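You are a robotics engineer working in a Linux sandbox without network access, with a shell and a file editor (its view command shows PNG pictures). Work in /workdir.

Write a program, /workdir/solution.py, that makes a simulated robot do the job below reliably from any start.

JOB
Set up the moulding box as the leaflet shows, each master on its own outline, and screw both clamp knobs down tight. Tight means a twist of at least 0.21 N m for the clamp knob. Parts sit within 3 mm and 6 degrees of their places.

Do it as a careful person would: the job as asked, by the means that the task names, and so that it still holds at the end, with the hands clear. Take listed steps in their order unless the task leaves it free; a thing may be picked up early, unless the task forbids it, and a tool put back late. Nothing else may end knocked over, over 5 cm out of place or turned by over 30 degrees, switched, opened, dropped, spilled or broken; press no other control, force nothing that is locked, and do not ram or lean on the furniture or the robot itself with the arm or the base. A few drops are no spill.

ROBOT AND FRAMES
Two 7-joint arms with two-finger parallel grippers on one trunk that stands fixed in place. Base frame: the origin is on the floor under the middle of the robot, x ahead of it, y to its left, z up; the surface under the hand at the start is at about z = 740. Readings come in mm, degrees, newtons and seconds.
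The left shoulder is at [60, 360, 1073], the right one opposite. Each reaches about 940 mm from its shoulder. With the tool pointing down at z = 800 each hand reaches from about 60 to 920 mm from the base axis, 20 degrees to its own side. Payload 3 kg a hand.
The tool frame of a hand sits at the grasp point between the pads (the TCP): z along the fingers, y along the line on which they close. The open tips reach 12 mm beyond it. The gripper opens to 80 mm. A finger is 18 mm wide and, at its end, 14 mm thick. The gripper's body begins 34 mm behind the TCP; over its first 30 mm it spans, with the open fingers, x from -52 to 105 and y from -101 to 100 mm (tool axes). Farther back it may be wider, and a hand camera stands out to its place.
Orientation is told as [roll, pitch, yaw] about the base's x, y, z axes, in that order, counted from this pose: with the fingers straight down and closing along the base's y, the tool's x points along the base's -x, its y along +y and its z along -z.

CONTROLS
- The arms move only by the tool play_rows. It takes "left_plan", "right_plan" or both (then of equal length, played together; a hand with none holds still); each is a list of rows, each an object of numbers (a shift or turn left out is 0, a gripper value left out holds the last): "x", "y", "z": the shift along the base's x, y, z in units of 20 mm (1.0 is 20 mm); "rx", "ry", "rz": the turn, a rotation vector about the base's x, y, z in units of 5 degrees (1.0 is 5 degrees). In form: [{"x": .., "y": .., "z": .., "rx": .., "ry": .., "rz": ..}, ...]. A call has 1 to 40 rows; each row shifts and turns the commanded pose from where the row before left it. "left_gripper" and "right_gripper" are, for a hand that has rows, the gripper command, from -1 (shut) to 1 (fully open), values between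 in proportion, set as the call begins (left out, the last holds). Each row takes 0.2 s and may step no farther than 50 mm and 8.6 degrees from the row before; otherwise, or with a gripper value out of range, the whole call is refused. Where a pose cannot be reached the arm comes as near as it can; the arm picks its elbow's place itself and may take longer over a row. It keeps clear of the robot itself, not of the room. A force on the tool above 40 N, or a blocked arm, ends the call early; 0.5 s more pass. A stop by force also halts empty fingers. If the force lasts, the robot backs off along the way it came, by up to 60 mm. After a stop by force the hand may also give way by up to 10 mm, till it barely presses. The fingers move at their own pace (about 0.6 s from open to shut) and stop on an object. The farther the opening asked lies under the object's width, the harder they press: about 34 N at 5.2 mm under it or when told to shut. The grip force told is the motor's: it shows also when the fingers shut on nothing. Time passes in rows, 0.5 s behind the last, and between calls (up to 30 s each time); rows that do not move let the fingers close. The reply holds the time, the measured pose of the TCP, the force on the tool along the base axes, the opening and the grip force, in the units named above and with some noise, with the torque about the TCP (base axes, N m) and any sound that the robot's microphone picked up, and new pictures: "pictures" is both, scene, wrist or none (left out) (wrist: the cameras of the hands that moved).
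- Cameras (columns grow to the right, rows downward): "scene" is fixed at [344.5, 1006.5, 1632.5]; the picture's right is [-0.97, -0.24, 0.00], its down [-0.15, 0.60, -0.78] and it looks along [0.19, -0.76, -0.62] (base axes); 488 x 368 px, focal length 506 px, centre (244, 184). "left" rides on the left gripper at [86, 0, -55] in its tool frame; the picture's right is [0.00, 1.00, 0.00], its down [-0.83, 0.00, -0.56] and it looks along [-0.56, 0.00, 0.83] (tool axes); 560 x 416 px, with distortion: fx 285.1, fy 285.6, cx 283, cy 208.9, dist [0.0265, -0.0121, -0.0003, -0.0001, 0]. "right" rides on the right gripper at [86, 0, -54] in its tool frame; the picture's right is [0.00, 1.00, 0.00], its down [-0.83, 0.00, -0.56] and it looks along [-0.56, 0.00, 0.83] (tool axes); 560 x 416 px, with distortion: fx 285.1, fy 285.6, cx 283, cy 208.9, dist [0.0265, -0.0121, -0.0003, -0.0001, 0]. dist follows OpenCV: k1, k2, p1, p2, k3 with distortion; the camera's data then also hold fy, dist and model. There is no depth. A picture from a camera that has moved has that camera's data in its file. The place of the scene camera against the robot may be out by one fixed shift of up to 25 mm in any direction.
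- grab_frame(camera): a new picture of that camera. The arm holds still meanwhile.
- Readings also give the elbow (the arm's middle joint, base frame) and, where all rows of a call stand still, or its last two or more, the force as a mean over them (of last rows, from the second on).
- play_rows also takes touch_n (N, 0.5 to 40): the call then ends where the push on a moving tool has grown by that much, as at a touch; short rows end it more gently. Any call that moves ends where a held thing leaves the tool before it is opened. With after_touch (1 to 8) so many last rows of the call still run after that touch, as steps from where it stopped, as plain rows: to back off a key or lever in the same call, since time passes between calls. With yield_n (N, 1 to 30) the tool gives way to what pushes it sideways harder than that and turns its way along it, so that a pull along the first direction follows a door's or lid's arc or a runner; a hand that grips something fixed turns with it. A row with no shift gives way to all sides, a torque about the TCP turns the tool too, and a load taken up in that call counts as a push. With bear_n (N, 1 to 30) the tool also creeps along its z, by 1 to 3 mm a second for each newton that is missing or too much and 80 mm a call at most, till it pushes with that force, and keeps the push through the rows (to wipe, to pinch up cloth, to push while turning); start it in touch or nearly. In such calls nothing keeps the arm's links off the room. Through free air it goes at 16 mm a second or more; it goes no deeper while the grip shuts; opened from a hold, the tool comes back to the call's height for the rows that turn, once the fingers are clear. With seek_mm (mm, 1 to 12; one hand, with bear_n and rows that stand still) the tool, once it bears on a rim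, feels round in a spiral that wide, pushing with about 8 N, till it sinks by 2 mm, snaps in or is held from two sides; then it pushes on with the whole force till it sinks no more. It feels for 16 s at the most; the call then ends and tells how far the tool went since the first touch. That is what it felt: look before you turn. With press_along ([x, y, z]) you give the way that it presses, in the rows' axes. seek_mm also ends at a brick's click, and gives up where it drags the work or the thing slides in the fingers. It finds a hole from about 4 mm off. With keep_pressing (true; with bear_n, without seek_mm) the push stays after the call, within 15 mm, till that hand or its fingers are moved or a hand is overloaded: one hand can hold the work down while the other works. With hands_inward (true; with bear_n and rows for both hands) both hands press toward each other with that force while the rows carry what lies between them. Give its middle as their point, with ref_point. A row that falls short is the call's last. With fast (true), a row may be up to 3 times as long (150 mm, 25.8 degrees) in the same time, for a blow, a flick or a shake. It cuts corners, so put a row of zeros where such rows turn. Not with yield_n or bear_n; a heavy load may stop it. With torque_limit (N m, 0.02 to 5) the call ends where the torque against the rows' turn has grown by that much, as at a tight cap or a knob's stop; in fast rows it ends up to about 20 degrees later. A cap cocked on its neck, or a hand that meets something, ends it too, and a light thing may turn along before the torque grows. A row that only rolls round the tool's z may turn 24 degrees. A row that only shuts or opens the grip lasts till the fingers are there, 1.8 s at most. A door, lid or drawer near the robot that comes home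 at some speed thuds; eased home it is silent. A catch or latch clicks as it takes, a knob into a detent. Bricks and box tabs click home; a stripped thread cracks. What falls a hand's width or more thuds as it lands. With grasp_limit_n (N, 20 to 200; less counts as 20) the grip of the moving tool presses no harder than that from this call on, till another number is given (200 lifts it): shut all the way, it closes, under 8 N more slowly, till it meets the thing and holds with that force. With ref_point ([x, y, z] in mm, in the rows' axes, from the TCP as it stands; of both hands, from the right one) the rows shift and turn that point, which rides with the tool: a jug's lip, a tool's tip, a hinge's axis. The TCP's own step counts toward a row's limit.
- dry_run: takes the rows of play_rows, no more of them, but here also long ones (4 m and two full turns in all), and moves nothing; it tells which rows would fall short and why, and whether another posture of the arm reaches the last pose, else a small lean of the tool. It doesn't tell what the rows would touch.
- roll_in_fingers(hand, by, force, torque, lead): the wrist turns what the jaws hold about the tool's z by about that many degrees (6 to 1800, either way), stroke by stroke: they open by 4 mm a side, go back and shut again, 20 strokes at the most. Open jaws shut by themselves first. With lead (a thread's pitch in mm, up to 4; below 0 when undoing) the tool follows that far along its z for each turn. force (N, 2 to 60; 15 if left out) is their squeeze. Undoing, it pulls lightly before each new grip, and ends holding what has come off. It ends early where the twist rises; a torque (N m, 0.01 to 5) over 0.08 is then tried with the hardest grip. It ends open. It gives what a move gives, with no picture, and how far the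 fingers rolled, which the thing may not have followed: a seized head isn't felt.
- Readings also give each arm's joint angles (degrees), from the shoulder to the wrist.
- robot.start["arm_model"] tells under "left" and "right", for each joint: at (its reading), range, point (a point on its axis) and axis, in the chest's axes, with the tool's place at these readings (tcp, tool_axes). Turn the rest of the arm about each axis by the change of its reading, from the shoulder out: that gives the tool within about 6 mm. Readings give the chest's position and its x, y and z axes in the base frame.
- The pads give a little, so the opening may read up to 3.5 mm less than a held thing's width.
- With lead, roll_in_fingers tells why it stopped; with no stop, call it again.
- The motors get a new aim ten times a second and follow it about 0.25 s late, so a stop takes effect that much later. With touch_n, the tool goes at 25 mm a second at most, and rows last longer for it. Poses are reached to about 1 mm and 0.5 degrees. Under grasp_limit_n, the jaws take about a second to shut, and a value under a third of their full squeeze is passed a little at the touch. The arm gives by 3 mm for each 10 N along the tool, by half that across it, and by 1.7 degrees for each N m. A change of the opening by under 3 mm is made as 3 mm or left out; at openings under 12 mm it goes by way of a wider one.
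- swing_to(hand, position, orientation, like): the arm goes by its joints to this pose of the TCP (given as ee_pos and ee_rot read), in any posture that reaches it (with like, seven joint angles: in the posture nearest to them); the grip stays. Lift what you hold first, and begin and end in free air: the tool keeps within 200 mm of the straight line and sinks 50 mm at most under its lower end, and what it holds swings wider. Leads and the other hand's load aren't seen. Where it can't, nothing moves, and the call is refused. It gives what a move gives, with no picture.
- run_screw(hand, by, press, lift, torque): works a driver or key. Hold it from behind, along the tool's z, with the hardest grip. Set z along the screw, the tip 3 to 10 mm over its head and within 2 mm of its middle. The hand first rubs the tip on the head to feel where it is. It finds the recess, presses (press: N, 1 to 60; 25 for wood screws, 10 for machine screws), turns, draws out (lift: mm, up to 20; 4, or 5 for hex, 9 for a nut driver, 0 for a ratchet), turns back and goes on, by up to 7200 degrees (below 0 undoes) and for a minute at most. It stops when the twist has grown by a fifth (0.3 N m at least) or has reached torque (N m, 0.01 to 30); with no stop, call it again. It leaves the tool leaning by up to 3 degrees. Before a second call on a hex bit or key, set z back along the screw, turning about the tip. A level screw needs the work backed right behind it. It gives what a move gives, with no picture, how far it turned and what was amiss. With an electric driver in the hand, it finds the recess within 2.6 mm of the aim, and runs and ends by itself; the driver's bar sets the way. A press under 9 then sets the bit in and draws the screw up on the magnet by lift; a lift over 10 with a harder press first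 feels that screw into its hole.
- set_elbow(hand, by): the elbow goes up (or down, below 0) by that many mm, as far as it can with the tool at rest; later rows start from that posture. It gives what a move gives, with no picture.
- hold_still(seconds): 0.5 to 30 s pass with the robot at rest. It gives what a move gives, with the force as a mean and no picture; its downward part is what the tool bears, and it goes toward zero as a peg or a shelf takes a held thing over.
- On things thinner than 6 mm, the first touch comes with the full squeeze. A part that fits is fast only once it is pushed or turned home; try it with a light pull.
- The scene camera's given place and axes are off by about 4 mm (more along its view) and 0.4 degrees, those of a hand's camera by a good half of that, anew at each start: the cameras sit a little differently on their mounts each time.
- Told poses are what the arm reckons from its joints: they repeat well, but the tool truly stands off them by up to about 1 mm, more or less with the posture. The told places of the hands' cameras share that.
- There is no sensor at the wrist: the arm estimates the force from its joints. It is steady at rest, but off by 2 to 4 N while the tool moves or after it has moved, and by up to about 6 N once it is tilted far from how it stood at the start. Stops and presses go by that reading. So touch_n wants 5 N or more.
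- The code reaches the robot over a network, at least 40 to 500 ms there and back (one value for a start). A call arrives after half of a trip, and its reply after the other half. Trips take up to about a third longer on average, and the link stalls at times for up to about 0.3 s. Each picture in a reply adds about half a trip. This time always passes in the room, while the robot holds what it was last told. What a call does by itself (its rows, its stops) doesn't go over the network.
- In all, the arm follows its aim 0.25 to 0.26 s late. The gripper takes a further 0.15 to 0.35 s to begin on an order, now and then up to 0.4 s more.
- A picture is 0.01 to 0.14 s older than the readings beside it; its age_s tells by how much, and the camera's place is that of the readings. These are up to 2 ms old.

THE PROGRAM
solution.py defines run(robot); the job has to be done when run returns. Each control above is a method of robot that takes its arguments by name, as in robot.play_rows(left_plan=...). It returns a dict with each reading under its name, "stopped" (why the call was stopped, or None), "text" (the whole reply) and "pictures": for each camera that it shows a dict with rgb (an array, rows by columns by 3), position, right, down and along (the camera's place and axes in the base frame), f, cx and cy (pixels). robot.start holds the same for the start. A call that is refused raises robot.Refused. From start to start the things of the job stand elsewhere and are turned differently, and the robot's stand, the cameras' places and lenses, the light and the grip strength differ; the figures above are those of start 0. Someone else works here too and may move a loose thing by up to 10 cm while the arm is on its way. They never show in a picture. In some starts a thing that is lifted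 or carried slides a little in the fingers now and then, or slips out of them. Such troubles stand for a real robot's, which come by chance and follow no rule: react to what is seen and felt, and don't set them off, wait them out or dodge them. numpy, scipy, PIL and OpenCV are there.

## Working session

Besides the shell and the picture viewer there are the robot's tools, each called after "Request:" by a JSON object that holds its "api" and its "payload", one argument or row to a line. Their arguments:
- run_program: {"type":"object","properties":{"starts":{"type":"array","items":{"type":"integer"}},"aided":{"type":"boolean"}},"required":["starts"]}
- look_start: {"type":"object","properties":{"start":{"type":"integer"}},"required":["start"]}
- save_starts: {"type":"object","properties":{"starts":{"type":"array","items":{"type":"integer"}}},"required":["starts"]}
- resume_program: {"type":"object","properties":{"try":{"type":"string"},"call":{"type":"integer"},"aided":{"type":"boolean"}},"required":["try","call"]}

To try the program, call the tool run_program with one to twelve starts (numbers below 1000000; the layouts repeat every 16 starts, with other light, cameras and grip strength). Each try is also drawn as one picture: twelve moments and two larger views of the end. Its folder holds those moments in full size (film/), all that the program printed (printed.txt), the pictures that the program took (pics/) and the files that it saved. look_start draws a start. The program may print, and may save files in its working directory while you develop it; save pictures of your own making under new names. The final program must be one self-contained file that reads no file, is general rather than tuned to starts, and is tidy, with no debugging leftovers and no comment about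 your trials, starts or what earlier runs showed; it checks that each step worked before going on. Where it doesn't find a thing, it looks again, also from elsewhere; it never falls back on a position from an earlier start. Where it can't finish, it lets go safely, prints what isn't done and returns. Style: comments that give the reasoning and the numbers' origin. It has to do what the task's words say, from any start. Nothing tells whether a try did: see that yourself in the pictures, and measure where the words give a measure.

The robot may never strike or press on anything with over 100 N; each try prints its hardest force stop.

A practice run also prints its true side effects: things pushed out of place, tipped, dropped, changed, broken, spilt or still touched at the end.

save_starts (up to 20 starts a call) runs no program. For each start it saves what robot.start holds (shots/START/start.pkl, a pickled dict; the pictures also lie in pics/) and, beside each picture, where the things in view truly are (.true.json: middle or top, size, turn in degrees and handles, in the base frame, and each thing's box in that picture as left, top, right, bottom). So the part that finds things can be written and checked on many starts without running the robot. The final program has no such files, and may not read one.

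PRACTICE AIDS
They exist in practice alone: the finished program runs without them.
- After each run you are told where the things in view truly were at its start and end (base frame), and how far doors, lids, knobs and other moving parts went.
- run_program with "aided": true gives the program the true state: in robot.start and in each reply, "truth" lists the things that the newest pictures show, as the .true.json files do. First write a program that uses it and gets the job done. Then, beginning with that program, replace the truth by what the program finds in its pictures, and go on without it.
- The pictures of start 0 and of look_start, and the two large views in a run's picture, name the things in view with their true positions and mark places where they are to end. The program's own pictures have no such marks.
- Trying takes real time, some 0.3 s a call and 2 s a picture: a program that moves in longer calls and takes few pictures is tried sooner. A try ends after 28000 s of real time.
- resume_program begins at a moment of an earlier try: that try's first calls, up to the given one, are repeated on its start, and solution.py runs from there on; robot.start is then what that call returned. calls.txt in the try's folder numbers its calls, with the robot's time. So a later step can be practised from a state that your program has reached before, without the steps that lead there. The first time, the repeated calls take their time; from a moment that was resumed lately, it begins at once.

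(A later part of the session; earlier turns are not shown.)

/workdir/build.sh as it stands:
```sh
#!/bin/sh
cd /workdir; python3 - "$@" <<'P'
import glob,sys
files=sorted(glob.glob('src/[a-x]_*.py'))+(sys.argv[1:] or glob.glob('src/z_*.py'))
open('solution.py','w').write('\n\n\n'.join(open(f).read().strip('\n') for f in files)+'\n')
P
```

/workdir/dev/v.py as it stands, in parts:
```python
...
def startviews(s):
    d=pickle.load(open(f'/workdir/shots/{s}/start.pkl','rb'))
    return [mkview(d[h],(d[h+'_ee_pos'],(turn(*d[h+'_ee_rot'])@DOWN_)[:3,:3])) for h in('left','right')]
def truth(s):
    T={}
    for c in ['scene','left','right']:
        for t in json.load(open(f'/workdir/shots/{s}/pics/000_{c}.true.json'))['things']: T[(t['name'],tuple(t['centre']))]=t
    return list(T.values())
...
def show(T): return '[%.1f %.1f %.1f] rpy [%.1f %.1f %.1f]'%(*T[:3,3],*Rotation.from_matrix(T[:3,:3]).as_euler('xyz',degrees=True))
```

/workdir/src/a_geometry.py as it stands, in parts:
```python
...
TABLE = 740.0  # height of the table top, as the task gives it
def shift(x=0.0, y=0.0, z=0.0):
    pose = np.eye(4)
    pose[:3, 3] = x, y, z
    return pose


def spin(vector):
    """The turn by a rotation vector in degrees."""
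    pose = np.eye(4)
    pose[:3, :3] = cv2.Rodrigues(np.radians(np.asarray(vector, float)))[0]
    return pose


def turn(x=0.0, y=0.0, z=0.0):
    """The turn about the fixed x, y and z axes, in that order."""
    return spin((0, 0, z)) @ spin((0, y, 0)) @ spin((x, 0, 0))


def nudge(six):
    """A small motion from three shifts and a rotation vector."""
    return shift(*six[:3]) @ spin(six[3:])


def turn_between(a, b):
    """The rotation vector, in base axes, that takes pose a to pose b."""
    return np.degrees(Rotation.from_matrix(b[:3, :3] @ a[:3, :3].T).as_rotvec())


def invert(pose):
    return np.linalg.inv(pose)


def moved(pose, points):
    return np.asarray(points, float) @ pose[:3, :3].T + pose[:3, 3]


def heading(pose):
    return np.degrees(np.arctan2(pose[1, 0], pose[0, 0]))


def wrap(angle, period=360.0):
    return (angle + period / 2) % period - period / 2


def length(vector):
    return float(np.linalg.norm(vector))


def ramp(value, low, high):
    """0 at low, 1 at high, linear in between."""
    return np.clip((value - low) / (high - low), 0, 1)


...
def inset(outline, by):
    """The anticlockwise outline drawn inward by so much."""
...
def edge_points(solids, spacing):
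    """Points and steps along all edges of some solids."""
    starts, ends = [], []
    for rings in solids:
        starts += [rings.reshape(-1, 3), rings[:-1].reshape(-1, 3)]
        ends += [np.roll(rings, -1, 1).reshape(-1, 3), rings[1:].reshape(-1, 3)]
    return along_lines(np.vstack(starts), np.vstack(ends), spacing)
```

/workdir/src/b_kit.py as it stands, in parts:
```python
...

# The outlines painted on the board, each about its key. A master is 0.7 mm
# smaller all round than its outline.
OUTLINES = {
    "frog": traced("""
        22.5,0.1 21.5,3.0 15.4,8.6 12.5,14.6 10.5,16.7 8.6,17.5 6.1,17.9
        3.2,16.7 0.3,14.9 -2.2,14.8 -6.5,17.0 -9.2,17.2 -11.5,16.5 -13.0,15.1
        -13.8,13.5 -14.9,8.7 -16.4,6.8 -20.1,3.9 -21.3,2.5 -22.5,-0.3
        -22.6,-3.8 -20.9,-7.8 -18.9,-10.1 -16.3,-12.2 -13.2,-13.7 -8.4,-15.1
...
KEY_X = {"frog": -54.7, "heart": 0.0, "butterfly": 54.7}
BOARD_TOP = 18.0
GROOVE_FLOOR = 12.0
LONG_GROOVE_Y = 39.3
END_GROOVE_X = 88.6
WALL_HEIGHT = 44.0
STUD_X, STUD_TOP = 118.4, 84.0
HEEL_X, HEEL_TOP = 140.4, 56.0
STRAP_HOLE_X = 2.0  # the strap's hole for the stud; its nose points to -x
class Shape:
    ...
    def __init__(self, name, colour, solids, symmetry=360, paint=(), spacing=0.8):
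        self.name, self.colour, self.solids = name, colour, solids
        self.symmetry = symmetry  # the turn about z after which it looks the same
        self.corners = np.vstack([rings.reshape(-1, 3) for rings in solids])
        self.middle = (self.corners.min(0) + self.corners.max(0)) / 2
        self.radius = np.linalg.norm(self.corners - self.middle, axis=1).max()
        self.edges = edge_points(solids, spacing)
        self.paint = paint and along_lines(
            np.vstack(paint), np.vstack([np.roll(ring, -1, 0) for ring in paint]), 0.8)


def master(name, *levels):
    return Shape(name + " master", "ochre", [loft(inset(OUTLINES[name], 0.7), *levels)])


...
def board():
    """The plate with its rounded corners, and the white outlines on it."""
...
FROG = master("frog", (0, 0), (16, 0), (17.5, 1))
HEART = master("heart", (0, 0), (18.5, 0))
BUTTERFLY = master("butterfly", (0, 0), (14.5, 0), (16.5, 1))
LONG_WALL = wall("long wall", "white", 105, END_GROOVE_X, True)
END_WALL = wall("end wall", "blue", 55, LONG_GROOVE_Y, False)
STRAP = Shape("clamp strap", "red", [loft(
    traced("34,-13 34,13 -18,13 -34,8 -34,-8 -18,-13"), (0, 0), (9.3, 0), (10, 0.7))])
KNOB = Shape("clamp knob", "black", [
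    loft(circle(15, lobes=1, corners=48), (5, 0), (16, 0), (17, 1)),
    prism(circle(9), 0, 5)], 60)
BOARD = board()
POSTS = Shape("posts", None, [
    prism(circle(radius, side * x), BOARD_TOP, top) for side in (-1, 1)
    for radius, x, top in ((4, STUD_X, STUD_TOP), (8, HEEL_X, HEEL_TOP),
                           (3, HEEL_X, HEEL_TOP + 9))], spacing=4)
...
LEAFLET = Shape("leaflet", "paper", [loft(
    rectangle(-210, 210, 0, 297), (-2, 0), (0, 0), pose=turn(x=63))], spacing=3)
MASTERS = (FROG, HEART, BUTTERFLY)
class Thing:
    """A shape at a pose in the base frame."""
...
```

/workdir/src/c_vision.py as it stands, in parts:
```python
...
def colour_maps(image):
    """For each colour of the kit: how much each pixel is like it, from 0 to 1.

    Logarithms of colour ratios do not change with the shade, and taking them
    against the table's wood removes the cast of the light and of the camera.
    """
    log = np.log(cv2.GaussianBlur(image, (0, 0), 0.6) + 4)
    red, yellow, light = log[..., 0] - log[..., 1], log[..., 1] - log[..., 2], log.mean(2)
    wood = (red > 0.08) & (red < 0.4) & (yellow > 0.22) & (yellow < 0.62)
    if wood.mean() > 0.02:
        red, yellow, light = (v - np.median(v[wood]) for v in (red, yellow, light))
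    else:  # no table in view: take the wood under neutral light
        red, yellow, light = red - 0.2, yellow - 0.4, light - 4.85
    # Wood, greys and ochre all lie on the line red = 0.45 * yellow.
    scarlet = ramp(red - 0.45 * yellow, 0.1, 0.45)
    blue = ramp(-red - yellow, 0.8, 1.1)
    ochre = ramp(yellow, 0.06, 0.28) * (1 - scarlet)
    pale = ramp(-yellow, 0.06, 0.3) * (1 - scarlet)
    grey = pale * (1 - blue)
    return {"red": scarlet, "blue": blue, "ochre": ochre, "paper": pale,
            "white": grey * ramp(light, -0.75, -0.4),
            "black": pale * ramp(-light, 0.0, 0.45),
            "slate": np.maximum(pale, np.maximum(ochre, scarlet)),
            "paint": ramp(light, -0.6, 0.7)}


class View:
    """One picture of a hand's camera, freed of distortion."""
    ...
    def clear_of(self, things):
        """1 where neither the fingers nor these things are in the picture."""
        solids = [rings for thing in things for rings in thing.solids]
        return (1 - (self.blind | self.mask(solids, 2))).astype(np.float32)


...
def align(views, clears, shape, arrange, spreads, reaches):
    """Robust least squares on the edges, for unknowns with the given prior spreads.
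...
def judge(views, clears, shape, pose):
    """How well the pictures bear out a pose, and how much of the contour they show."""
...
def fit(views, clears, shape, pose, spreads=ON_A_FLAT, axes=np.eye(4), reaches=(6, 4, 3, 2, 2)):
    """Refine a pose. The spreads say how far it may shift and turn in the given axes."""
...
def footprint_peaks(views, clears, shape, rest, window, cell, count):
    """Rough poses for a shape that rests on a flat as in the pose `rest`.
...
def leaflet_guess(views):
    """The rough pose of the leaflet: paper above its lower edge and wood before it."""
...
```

```bash
cd /workdir
python3 - <<'E'
import re
p='/workdir/src/b_kit.py'; s=open(p).read()
s=s.replace('(0, 0), (18.5, 0))','(0, 0), (16.5, 0))').replace('(0, 0), (14.5, 0), (16.5, 1))','(0, 0), (14, 0), (16, 1))').replace('inset(OUTLINES[name], 0.7)','inset(OUTLINES[name], 0.5)').replace('A master is 0.7 mm','A master is 0.5 mm')
s=s.replace('''        self.edges = edge_points(solids, spacing)
''','''        self.edges = edge_points(solids, spacing)
        self.skin = np.vstack([skin_points(rings) for rings in solids])
''')
open(p,'w').write(s)
p='/workdir/src/a_geometry.py'; s=open(p).read()
s+='''

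def skin_points(rings, spacing=6.0):
    """Points all over a solid, too close together for a finger to pass between."""
    points = [edge_points([rings], spacing / 2)[0]]
    for ring in (rings[0], rings[-1]):
        middle = ring.mean(0)
        axes = np.linalg.svd(ring - middle)[2][:2]
        flat = ((ring - middle) @ axes.T).astype(np.float32)
        grid = itertools.product(*map(np.arange, flat.min(0), flat.max(0), (spacing,) * 2))
        points += [middle + np.array(spot) @ axes for spot in grid
                   if cv2.pointPolygonTest(flat, tuple(map(float, spot)), False) > 0]
    return np.vstack(points)
'''
open(p,'w').write(s)
p='/workdir/src/c_vision.py'; s=open(p).read()
s=s.replace('grey * ramp(light, -0.75, -0.4)','grey * ramp(light, -0.65, 0.1)').replace('pale * ramp(-light, 0.0, 0.45)','pale * ramp(-light, 0.05, 0.7)')
open(p,'w').write(s)
E
cat > src/d_arm.py <<'E'
# ---------------------------------------------------------------- the arms

DOWN = np.diag([-1.0, 1.0, -1.0, 1.0])  # the tool's axes at roll, pitch and yaw 0


class Trouble(Exception):
    """A step did not go as it should: look again and try again."""


def split_turn(pose):
    """A tool's orientation as a yaw, and a lean (rotation vector) that comes before it."""
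    x, y, z, w = Rotation.from_matrix((pose @ DOWN)[:3, :3]).as_quat()
    yaw = np.degrees(2 * np.arctan2(z, w))
    return yaw, turn_between(DOWN, turn(z=-yaw) @ pose)


def tool_pose(position, yaw, lean=(0, 0, 0)):
    return shift(*position) @ turn(z=yaw) @ spin(lean) @ DOWN


def camera_pose(picture):
    left, _, right = np.linalg.svd(np.c_[picture["right"], picture["down"], picture["along"]])
    pose = shift(*picture["position"])
    pose[:3, :3] = left @ right
    return pose


class Link:
    """The robot, with its newest readings."""

    def __init__(self, robot):
        self.robot, self.readings = robot, dict(robot.start)

    def call(self, control, **arguments):
        try:
            reply = getattr(self.robot, control)(**arguments)
        except self.robot.Refused as refusal:
            raise Trouble(f"{control} was refused: {refusal}") from refusal
        self.readings.update(reply)
        return reply


class Arm:
    """One arm with its gripper and its camera."""

    # From the arm model: upper arm and forearm span 719 mm when stretched, and
    # the wrist lies 207 mm behind the TCP and 88 mm off the tool's axis.
    SPAN, WRIST_BACK, WRIST_OUT = 719.0, 207.0, 88.0

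    def __init__(self, link, hand):
        self.link, self.hand = link, hand
        self.side = 1 if hand == "left" else -1
        start = link.robot.start
        self.shoulder = np.add(start["arm_model"][hand]["point"][0], start["chest position"])
        self.aim = self.pose  # rows add to the commanded pose, not to the measured one
        self.mount = invert(self.pose) @ camera_pose(start["pictures"][hand])
        self.fix = np.eye(4)  # the camera's true place against its told one
        self.load = None  # what the fingers hold, as a Thing in the tool frame

    def reading(self, name):
        return self.link.readings[f"{self.hand}_{name}"]

    @property
    def pose(self):
        return shift(*self.reading("ee_pos")) @ turn(*self.reading("ee_rot")) @ DOWN

    @property
    def opening(self):
        return self.reading("width")

    def view(self, picture=None):
        """A new picture, or the given one, as a View."""
        if picture is None:
            picture = self.link.call("grab_frame", camera=self.hand)["pictures"][self.hand]
        told = camera_pose(picture)
        return View(picture, told @ self.fix, told @ invert(self.mount), self.opening)

    def wrist(self, pose):
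        hub = moved(pose, (0, 0, -self.WRIST_BACK))
        inward = self.shoulder - hub
        inward -= pose[:3, 2] * (inward @ pose[:3, 2])
        return hub + self.WRIST_OUT * inward / length(inward)

    def slack(self, pose):
        """How much farther the arm could stretch at this pose."""
        return self.SPAN - length(self.wrist(pose) - self.shoulder)

    def bearing(self, point):
        """The direction from the shoulder to a point."""
        return np.degrees(np.arctan2(point[1] - self.shoulder[1], point[0] - self.shoulder[0]))

    def twist(self, pose):
        """The last joint's angle from the middle of its range, which is +-164 degrees."""
        return wrap(split_turn(pose)[0] - self.bearing(pose[:3, 3]) + 45 * self.side)

    def yaw(self, pose):
        """The tool's yaw, counted so that a change of it never passes the joint's stop."""
        return self.twist(pose) + self.bearing(pose[:3, 3]) - 45 * self.side

    def reaches(self, pose):
        return self.slack(pose) > 1 and abs(self.twist(pose)) < 150

    def line(self, start, goal, step):
        """Poses along the straight way, at most a step and 8 degrees apart."""
        ends = [np.r_[pose[:3, 3], self.yaw(pose), split_turn(pose)[1]] for pose in (start, goal)]
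        change = ends[1] - ends[0]
        count = max(1, length(change[:3]) / step, (abs(change[3]) + length(change[4:])) / 8)
        return [tool_pose(at[:3], at[3], at[4:])
                for at in np.linspace(*ends, int(np.ceil(count)) + 1)[1:]]

    def play(self, rows, **options):
        return self.link.call("play_rows", **{f"{self.hand}_plan": rows}, **options)

    def move(self, *corners, step=40, **options):
        """Go straight from corner to corner. Tells whether the last one was come to."""
        poses = [self.aim]
        for corner in corners:
            if len(poses) > 1:  # the arm lags: a row at rest keeps it from cutting the corner
                poses.append(poses[-1])
            poses += self.line(poses[-1], corner, step)
        rows = [dict(zip(("x", "y", "z", "rx", "ry", "rz"), map(float, np.r_[
            (b[:3, 3] - a[:3, 3]) / 20, turn_between(a, b) / 5])))
            for a, b in zip(poses, poses[1:])]
        stopped = any(self.play(rows[first:first + 40], **options)["stopped"]
                      for first in range(0, len(rows), 40))
        gap = max(length(self.pose[:3, 3] - poses[-1][:3, 3]),
                  length(turn_between(self.pose, poses[-1])))
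        self.aim = self.pose if stopped or gap > 1.5 else poses[-1]
        return not stopped and gap < 4

    def grip(self, opening):
        """Open the fingers to so many mm; 0 shuts them with full force."""
        self.play([{}], **{f"{self.hand}_gripper": float(np.clip(opening / 40 - 1, -1, 1))})
E
cat > src/e_planning.py <<'E'
# ---------------------------------------------------------------- planning

Grasp = namedtuple("Grasp", "pose width cost")  # the TCP's pose in the part's frame
Plan = namedtuple("Plan", "cost arm grasp goal")
HOVER = 55.0  # from this high over a grasp, the camera has the part in mid-picture
WIDER_TO_TAKE, WIDER_TO_LEAVE = 14.0, 7.0


def hand_boxes(opening):
    """The hand as boxes (x0, x1, y0, y1, z0, z1) in the tool frame, from pictures of it."""
    boxes = [(-23, 23, -102, 102, -45, -34), (-30, 30, -103, 103, -112, -45),  # body
             (-53, -28, -20, 20, -83, -43), (28, 80, -7, 7, -100, -68),  # plug, camera's stalk
             (75, 108, -20, 20, -85, -47), (100, 117, -20, 20, -80, -56),  # camera
             (-48, 48, -103, 98, -155, -112), (-55, 55, -55, 55, -290, -155)]  # wrist
    for inner, outer, z0, z1 in ((0, 14, -7, 12), (2, 21, -17, -7), (8, 27, -34, -17)):
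        boxes += [(-10, 10, opening / 2 + inner, opening / 2 + outer, z0, z1),
                  (-10, 10, -opening / 2 - outer, -opening / 2 - inner, z0, z1)]
    return np.array(boxes, float).reshape(-1, 3, 2)


def box_distance(points, boxes):
    """The least distance from any of the points to any of the boxes."""
    if len(points) == 0:
        return np.inf
    outside = np.maximum(boxes[:, None, :, 0] - points, points - boxes[:, None, :, 1])
    return float(np.sqrt((np.maximum(outside, 0) ** 2).sum(2).min()))


def bounds(shape):
    return np.stack([shape.corners.min(0), shape.corners.max(0)], 1)[None]


def lowest(pose, opening, load=None):
    """The height of the lowest point of the hand and of its load."""
    height = pose[2, 3] + (hand_boxes(opening) * pose[2, :3, None]).min(2).sum(1).min()
    if load:
        height = min(height, moved(pose @ load.pose, load.shape.corners)[:, 2].min())
    return height


class Room:
    """The things that the hand has to keep clear of, as a cloud of points."""

    def __init__(self, things):
        self.points = np.vstack([moved(thing.pose, thing.shape.skin) for thing in things])

    def clearance(self, arm, pose, opening, load=None):
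        """The gap between these things and the hand with its load, up to 30 mm."""
        points = self.points[self.points[:, 2] > lowest(pose, opening, load) - 30]
        points = points[np.abs(points[:, :2] - pose[:2, 3]).max(1) < 330]
        gap = min(30, box_distance(moved(invert(pose), points), hand_boxes(opening)))
        if len(points):  # the wrist's housing is a ball of some 65 mm
            gap = min(gap, np.linalg.norm(points - arm.wrist(pose), axis=1).min() - 65)
        if load:
            gap = min(gap, box_distance(moved(invert(pose @ load.pose), points),
                                        bounds(load.shape)))
        return gap

    def access(self, arm, pose, opening):
        """What it costs to come straight down to a pose and to leave it; inf if it can't be."""
        column = [shift(z=height) @ pose for height in (0, 20, HOVER, 90)]
        if not all(map(arm.reaches, column)) or lowest(pose, opening) < TABLE + 1:
            return np.inf
        gap = min(self.clearance(arm, at, opening) for at in column)
        if gap < 1.2:
            return np.inf
        return (10 / gap + 40 / arm.slack(pose) + (arm.twist(pose) / 130) ** 4
                + 4 * ramp(self.clearance(arm, column[-1], opening), 20, 5))

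    def route(self, arm, goal):
        """Corners of a free way to the goal: up, across and down.

        It runs as low as it safely can, but always higher than a standing
        wall, as loose things may have been moved. Where the leaflet is in the
        way, it draws back toward the shoulder first.
        """
        def drawn_back(pose, by):
            inward = (arm.shoulder - pose[:3, 3]) * (1, 1, 0)
            return shift(*inward * min(by / length(inward), 0.35)) @ pose

        ends = (arm.aim, goal)
        needed = min(10, *(self.clearance(arm, at, arm.opening, arm.load) - 1 for at in
                           (shift(z=HOVER) @ end for end in ends)))
        for back, level in itertools.product((0, 70, 150, 240), (56, 76, 96, 120, 170)):
            high = [shift(z=max(0, TABLE + level - lowest(end, arm.opening, arm.load))) @ end
                    for end in ends]
            across = [high[0], *(drawn_back(at, back) for at in high if back), high[1]]
            way = itertools.chain(*(arm.line(a, b, 15) for a, b in zip(across, across[1:])))
            if all(arm.slack(at) > 0.5 and lowest(at, arm.opening, arm.load) > TABLE + 50
                   and self.clearance(arm, at, arm.opening, arm.load) > needed for at in way):
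                corners = [*across, goal]
                return [b for a, b in zip([arm.aim] + corners, corners)
                        if not np.allclose(a, b)] or [goal]
        raise Trouble("no free way for the hand")


def span(shape, yaw, x):
    """Where pads that close along y meet the shape, turned by -yaw, when they are at x."""
    points = moved(turn(z=-yaw), shape.edges[0])
    touched = points[np.abs(points[:, 0] - x) < 9, 1]
    return touched.min(), touched.max()


def grasps(shape, only_to_move=False):
    """The ways to take an upright part from above, leaning about the closing line."""
    # Each spot: the part's turn under the hand, x along the pads, the TCP's height, a cost.
    if shape is LONG_WALL:
        # Taken off its middle, the notch that is nearer to the camera is in the picture.
        spots = [(yaw, x, 36, cost) for yaw in (0, 180) for x, cost in ((-25, 0), (-45, 2))]
    elif shape is END_WALL:
        # Off its middle and high up, or the hand would meet the stud beside it.
        spots = [(yaw, x, z, abs(x) / 50 + z / 10 - 4)
                 for yaw in (0, 180) for x in (0, -20, 20) for z in (40, 43)]
    elif shape is STRAP:
        spots = [(yaw, x * sign, 0, cost) for yaw, sign in ((0, 1), (180, -1))
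                 for x, cost in ((2, 0), (-8, 1), (16, 2))]
    elif shape is KNOB:
        spots = [(yaw, 0, 15, 0) for yaw in range(0, 360, 60)]
    else:
        # Across, as the neighbours on the board leave no room for fingers between them.
        spots = [(yaw, 0, 14, 0) for yaw in (0, 180)]
    leans = (0, 10, -10, 20, -20, 30, -30)
    if only_to_move:
        leans += (25, -25, 35, -35, 40, -40)
        if shape in MASTERS:
            spots += [(yaw, 0, 14, 3 + 2 * (yaw % 90 > 0)) for yaw in range(15, 360, 15)]
        if shape.radius < 30:  # at arm's length every millimetre counts
            spots += [(yaw, x, z, cost + 3) for yaw, _, z, cost in spots for x in (-7, 7)]
    elif shape is KNOB:
        leans = (0,)  # it is turned about the tool's axis
    found = []
    for yaw, x, z, cost in spots:
        near, far = span(shape, yaw, x)
        for lean in leans:
            # The lowest corner of the pads stays 1.6 mm over the part's underside.
            z_tips = 1.6 + 12 * np.cos(np.radians(lean)) + 10 * np.sin(np.radians(abs(lean)))
            pose = turn(z=yaw) @ shift(x, (near + far) / 2, max(z, z_tips)) @ turn(y=lean) @ DOWN
            found.append(Grasp(pose, far - near, cost + abs(lean) / 5))
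    return found


def twins(shape, pose):
    """The poses in which the shape looks the same as in this one."""
    return [pose @ turn(z=yaw) for yaw in range(0, 360, shape.symmetry)]


def takeable(room, arms, thing, ways):
    """The ways in which a thing can be taken where it is, cheapest first."""
    plans = [Plan(grasp.cost + room.access(arm, thing.pose @ grasp.pose,
                                           grasp.width + WIDER_TO_TAKE), arm, grasp, None)
             for arm in arms for grasp in ways]
    return sorted((plan for plan in plans if plan.cost < np.inf), key=lambda plan: plan.cost)


def cheapest(room, takes, goals):
    """The best of these takes with which the thing can also be left at one of the goals."""
    best = None
    for take, goal in itertools.product(takes, goals):
        if best and take.cost >= best.cost:
            break
        cost = take.cost + room.access(take.arm, goal @ take.grasp.pose,
                                       take.grasp.width + WIDER_TO_LEAVE)
        if cost < (best.cost if best else np.inf):
            best = take._replace(cost=cost, goal=goal)
    return best
E
cat > src/f_job.py <<'E'
# ---------------------------------------------------------------- the job

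# A place on the board; `entry` is how far over it the part first meets the board's features.
Seat = namedtuple("Seat", "shape pose entry")
ENDS = (np.eye(4), turn(z=180))
STEPS = (  # in the leaflet's order
    [Seat(shape, shift(x, 0, BOARD_TOP), 5) for shape, x in zip(MASTERS, KEY_X.values())],
    [Seat(LONG_WALL, end @ shift(0, LONG_GROOVE_Y, GROOVE_FLOOR), 6) for end in ENDS],
    [Seat(END_WALL, end @ shift(END_GROOVE_X, 0, GROOVE_FLOOR) @ turn(z=90), WALL_HEIGHT)
     for end in ENDS],
    [Seat(STRAP, end @ shift(STUD_X - STRAP_HOLE_X, 0, HEEL_TOP), STUD_TOP - HEEL_TOP)
     for end in ENDS],
    [Seat(KNOB, end @ shift(STUD_X, 0, HEEL_TOP + 10), STUD_TOP - HEEL_TOP - 10)
     for end in ENDS])
WORKTOP = (340, 1020, -540, 740)  # x and y of all that the arms can get at
ON_TABLE = shift(z=TABLE)
FOUND = 0.4  # right poses score 0.55 and more, wrong ones under 0.35


def overlap(a, b):
    """Whether the middle of either thing lies within the other."""
    return any(box_distance(moved(invert(one.pose), [other.middle]), bounds(one.shape)) < 3
               for one, other in ((a, b), (b, a)))


def around(point, reach):
    return point[0] - reach, point[0] + reach, point[1] - reach, point[1] + reach


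class Job:
    def __init__(self, robot):
        self.link = Link(robot)
        self.arms = [Arm(self.link, hand) for hand in ("left", "right")]
        self.board = self.leaflet = None
        self.loose = []  # parts that lie about, where they were last seen
        self.open = [seat for step in STEPS for seat in step]
        self.placed = []  # parts on the board, in the board's frame

    # -- what is where

    def on_board(self):
        return [Thing(thing.shape, self.board @ thing.pose)
                for thing in [Thing(POSTS, np.eye(4)), *self.placed]]

    def fixtures(self):
        things = [Thing(LEAFLET, self.leaflet)] if self.leaflet is not None else []
        if self.board is not None:
            things += [Thing(BOARD, self.board), *self.on_board()]
        return things

    def room(self, but=None):
        return Room(self.fixtures() + [thing for thing in self.loose if thing is not but])

    def travel(self, arm, goal):
        if not arm.move(*self.room().route(arm, goal), step=30 if arm.load else 42):
            raise Trouble("the arm did not get where it was sent")

    def home(self, arm):
        return tool_pose((440, 100 + 400 * arm.side, TABLE + 270), 0)

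    def make_way(self, arm):
        """Send the other arm home."""
        for other in self.arms:
            if other is not arm and not np.allclose(other.aim, self.home(other), atol=5):
                self.travel(other, self.home(other))

    def overview(self):
        """Pictures of the whole table, from over the leaflet's height."""
        views = []
        for arm in self.arms:
            arm.grip(80)
            for x, y in ((660, 310), (430, 310)):
                goal = tool_pose((x, 70 + y * arm.side, TABLE + 280), 0)
                arm.move(*self.room().route(arm, goal)) if self.fixtures() else arm.move(goal)
                views.append(arm.view())
        return views

    def find_board(self, views):
        clears = [view.clear_of([]) for view in views]
        fits = [fit(views, clears, BOARD, pose, reaches=(10, 6, 4, 3, 2))
                for pose in footprint_peaks(views, clears, BOARD, ON_TABLE, WORKTOP, 4, 6)]
        best = max(fits, key=lambda found: found.score, default=None)
        if not best or best.score < FOUND:
            raise Trouble("the board is not to be seen")
        self.board = best.pose

    def find_leaflet(self, views):
        pose = leaflet_guess(views)
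        self.leaflet = fit(views, [view.clear_of([]) for view in views], LEAFLET, pose,
                           reaches=(10, 6, 4, 3)).pose

    def calibrate(self, arm):
        """Find the camera's true place on the hand, from the board seen from three sides."""
        self.make_way(arm)
        views, middle = [], self.board[:3, 3]
        for side in (-80, 0, 80):
            yaw = arm.bearing(middle) + side
            for back in range(0, 300, 30):
                spot = middle + (0, 0, 175) + moved(turn(z=yaw), (-40, 0, 0)) \
                    - moved(turn(z=arm.bearing(middle)), (back, 0, 0))
                goal = tool_pose(spot, yaw)
                if arm.slack(goal) > 15 and self.room().clearance(arm, goal, 80) > 25:
                    break
            self.travel(arm, goal)
            views.append(arm.view())

        def arrange(unknowns, view):
            return (shift(*unknowns[:2]) @ self.board @ turn(z=unknowns[2]),
                    view.camera @ nudge(unknowns[3:]))

        clears = [view.clear_of(self.on_board()) for view in views]
        unknowns = align(views, clears, BOARD, arrange,
                         (9, 9, 9, 1.5, 1.5, 2.5, 0.25, 0.25, 0.25), (8, 5, 3, 2, 2))
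        self.board, arm.fix = arrange(unknowns, views[0])[0], nudge(unknowns[3:])
        for view in views:
            view.camera = view.camera @ arm.fix
        print("calibrated", arm.hand, unknowns.round(2), judge(views, clears, BOARD, self.board)[1:])
        return views

    def search(self, views, shapes, window, cell):
        """The best matches for these shapes (one entry for each wanted), none on another."""
        clears = [view.clear_of(self.fixtures()) for view in views]
        fits = [(shape, fit(views, clears, shape, pose)) for shape in dict.fromkeys(shapes)
                for pose in footprint_peaks(views, clears, shape, ON_TABLE, window, cell, 10)]
        wanted, things = list(shapes), []
        for shape, found in sorted(fits, key=lambda entry: -entry[1].score):
            thing = Thing(shape, found.pose)
            if (found.score > FOUND and shape in wanted
                    and not any(overlap(thing, other) for other in things)):
                wanted.remove(shape)
                things.append(thing)
                print("  found", shape.name, thing.middle.round(1), round(heading(thing.pose), 1), round(found.score, 2))
        return things

    def survey(self, views=()):
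        views = [*views, *self.overview()]
        self.loose = self.search(views, [seat.shape for seat in self.open], WORKTOP, 2)

    def look_round(self):
        views = [arm.view(self.link.robot.start["pictures"][arm.hand]) for arm in self.arms]
        views += self.overview()
        self.find_board(views)
        self.find_leaflet(views)
        views = [view for arm in self.arms for view in self.calibrate(arm)]
        self.survey(views)

    # -- handling

    def look_at_load(self, arm, view, spreads):
        load = arm.load
        found = fit([view], [view.clear_of([])], load.shape, view.tool @ load.pose, spreads,
                    view.tool, (12, 8, 5, 3, 2, 2))
        change = invert(view.tool) @ found.pose
        print("  in hand", (change[:3, 3] - load.pose[:3, 3]).round(2), turn_between(load.pose, change).round(2),
              round(found.score, 2), round(found.seen, 2), arm.opening)
        return change

    def take(self, thing, plan):
        arm, grasp = plan.arm, plan.grasp
        self.make_way(arm)
        self.travel(arm, shift(z=HOVER) @ thing.pose @ grasp.pose)
        arm.grip(grasp.width + WIDER_TO_TAKE)
        view = arm.view()
        found = fit([view], [view.clear_of([])], thing.shape, thing.pose, reaches=(10, 6, 4, 3, 2, 2))
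        print("take", thing.shape.name, arm.hand, "cost", round(plan.cost, 1), (found.pose[:3, 3] - thing.pose[:3, 3]).round(1), found[1:])
        if found.score < FOUND:
            raise Trouble(f"the {thing.shape.name} is no longer where it was")
        thing.pose = found.pose
        at = thing.pose @ grasp.pose
        arm.move(shift(z=35) @ at)
        if not arm.move(at, step=5, touch_n=8):
            arm.move(shift(z=HOVER) @ at)
            raise Trouble(f"the fingers met something at the {thing.shape.name}")
        arm.grip(0)
        print("  width", arm.opening, "for", round(grasp.width, 1), arm.reading("grasp_force"))
        self.loose.remove(thing)
        view = arm.view()
        found = fit([view], [view.clear_of([])], thing.shape, thing.pose, reaches=(12, 8, 5, 3, 2, 2))
        print("  gripped", (invert(thing.pose) @ found.pose)[:3, 3].round(2), turn_between(thing.pose, found.pose).round(2), found[1:])
        arm.load = Thing(thing.shape, invert(view.tool) @ found.pose)
        self.look_at_load(arm, view, (3, 1, 3, 1, 4, 2))
        arm.move(shift(z=30) @ at, step=10)
        self.look_at_load(arm, arm.view(), (3, 1, 3, 1, 4, 2))

    def place(self, arm, seat, goal):
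        on_board = invert(self.board) @ goal
        over = shift(z=max(seat.entry + 15, 70))
        self.travel(arm, over @ goal @ invert(arm.load.pose))
        view = arm.view()
        held = self.look_at_load(arm, view, (3, 1, 3, 1, 4, 2))
        if length(held[:3, 3] - arm.load.pose[:3, 3]) > 2 or length(turn_between(held, arm.load.pose)) > 2.5:
            arm.load.pose = held
        clear = view.clear_of([*self.on_board(), Thing(seat.shape, view.tool @ arm.load.pose)])
        found = fit([view], [clear], BOARD, self.board, (1, 1, 0.5, 0.01, 0.01, 0.2))
        print("  board", (invert(self.board) @ found.pose)[:3, 3].round(2), turn_between(self.board, found.pose).round(2), found[1:])
        at = found.pose @ on_board @ invert(arm.load.pose)
        arm.move(shift(z=seat.entry + 12) @ at, step=15)
        arm.move(shift(z=seat.entry + 5) @ at, step=3)
        self.look_at_load(arm, arm.view(), (3, 1, 3, 1, 4, 2))
        print("  off aim", (arm.pose[:3, 3] - arm.aim[:3, 3]).round(2), turn_between(arm.aim, arm.pose).round(2))
        arm.aim = arm.pose
        arm.move(shift(z=seat.entry + 2) @ at, step=1.5)
        arm.move(shift(z=-4) @ at, step=1.2, touch_n=8)
        print("  stopped", self.link.readings["stopped"], (arm.pose[:3, 3] - at[:3, 3]).round(2), arm.reading("ft_force"), arm.reading("ft_torque"))
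        self.look_at_load(arm, arm.view(), (3, 1, 3, 1, 4, 2))
        if seat.shape is KNOB:
            for _ in range(4):
                reply = self.link.call("roll_in_fingers", hand=arm.hand, by=1800, torque=0.3, lead=1.25, force=20)
                print(reply["text"])
                print("  rolled", (arm.pose[:3, 3] - at[:3, 3]).round(2))
                arm.view()
                if arm.pose[2, 3] - at[2, 3] < 1:
                    break
            arm.aim = arm.pose
        else:
            arm.grip(arm.opening + WIDER_TO_LEAVE + 2)
        arm.load = None
        arm.move(shift(z=HOVER + 15) @ arm.pose, step=12)
        view = arm.view()
        check = fit([view], [view.clear_of([])], seat.shape, found.pose @ on_board, (2, 2, 2, 2, 2, 3), found.pose)
        print("  placed", (invert(found.pose @ on_board) @ check.pose)[:3, 3].round(2), turn_between(found.pose @ on_board, check.pose).round(2), check[1:])
        self.placed.append(Thing(seat.shape, on_board))
        self.open = [other for other in self.open if other is not seat]

    def fill(self, seat):
        plans = []
        for thing in self.loose:
            if thing.shape is seat.shape:
                room = self.room(but=thing)
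                plan = cheapest(room, takeable(room, self.arms, thing, grasps(thing.shape)),
                                twins(seat.shape, self.board @ seat.pose))
                if plan:
                    plans.append((plan, thing))
        plan, thing = min(plans, key=lambda entry: entry[0].cost)
        self.take(thing, plan)
        self.place(plan.arm, seat, plan.goal)

    def do(self):
        self.look_round()
        for step in STEPS:
            for seat in step:
                for _ in range(3):
                    try:
                        self.fill(seat)
                        break
                    except Trouble as trouble:
                        print("trouble:", trouble)
                        self.survey()
        for arm in self.arms:
            self.travel(arm, self.home(arm))
E
cat > src/z_main.py <<'E'
def run(robot):
    Job(robot).do()
E
cat > dev/tail.py <<'E'
def run(robot):
    import pickle, time, traceback
    np.set_printoptions(suppress=True, linewidth=200, legacy="1.25")
    log = []
    plain = Arm.view
    def view(self, picture=None):
        if picture is None:
            picture = self.link.call("grab_frame", camera=self.hand)["pictures"][self.hand]
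        v = plain(self, picture)
        import sys
        entry = dict(picture); entry["rgb"] = cv2.imencode(".png", picture["rgb"])[1]
        log.append(dict(pic=entry, hand=self.hand, camera=v.camera, tool=v.tool, opening=self.opening, fix=self.fix, by=sys._getframe(1).f_code.co_name,
                        load=self.load and (self.load.shape.name, self.load.pose.copy()), board=job.board, leaflet=job.leaflet, t=self.link.readings["t"],
                        placed=[(t.shape.name, t.pose) for t in job.placed], loose=[(t.shape.name, t.pose) for t in job.loose], truth=self.link.readings.get("truth")))
        print("      [pic %d t=%.0f]" % (len(log) - 1, self.link.readings["t"]))
        return v
    Arm.view = view
    job = Job(robot)
    t0 = time.time()
    try:
        job.do()
    finally:
        pickle.dump(log, open("log.pkl", "wb"))
        print("\n" * 3 + " " * 3000 + "real %.0f cpu %.0f" % (time.time() - t0, time.process_time()))
E
./build.sh dev/tail.py; cat > dev/t8.py <<'E'
from v import *
class L: pass
for s in range(0,16):
    V=startviews(s); T=truth(s); t=time.time()
    j=Job.__new__(Job); j.board=j.leaflet=None; j.placed=[]
    try: j.find_board(V)
    except Trouble: pass
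    t1=time.time()-t; j.find_leaflet(V)
    print(s,j.board is not None and show(j.board),[(t['centre'],t['yaw']) for t in T if t['name'] in('moulding board','leaflet')],show(j.leaflet),judge(V,[v.clear_of([]) for v in V],LEAFLET,j.leaflet)[1:],round(t1,1),round(time.time()-t,1))
E
cd dev; python3 t8.py
```

```text
Traceback (most recent call last):
  File "/workdir/dev/t8.py", line 4, in <module>
    V=startviews(s); T=truth(s); t=time.time()
  File "/workdir/dev/v.py", line 13, in startviews
    return [mkview(d[h],(d[h+'_ee_pos'],(turn(*d[h+'_ee_rot'])@DOWN_)[:3,:3])) for h in('left','right')]
                   ~^^^
KeyError: 'left'
```

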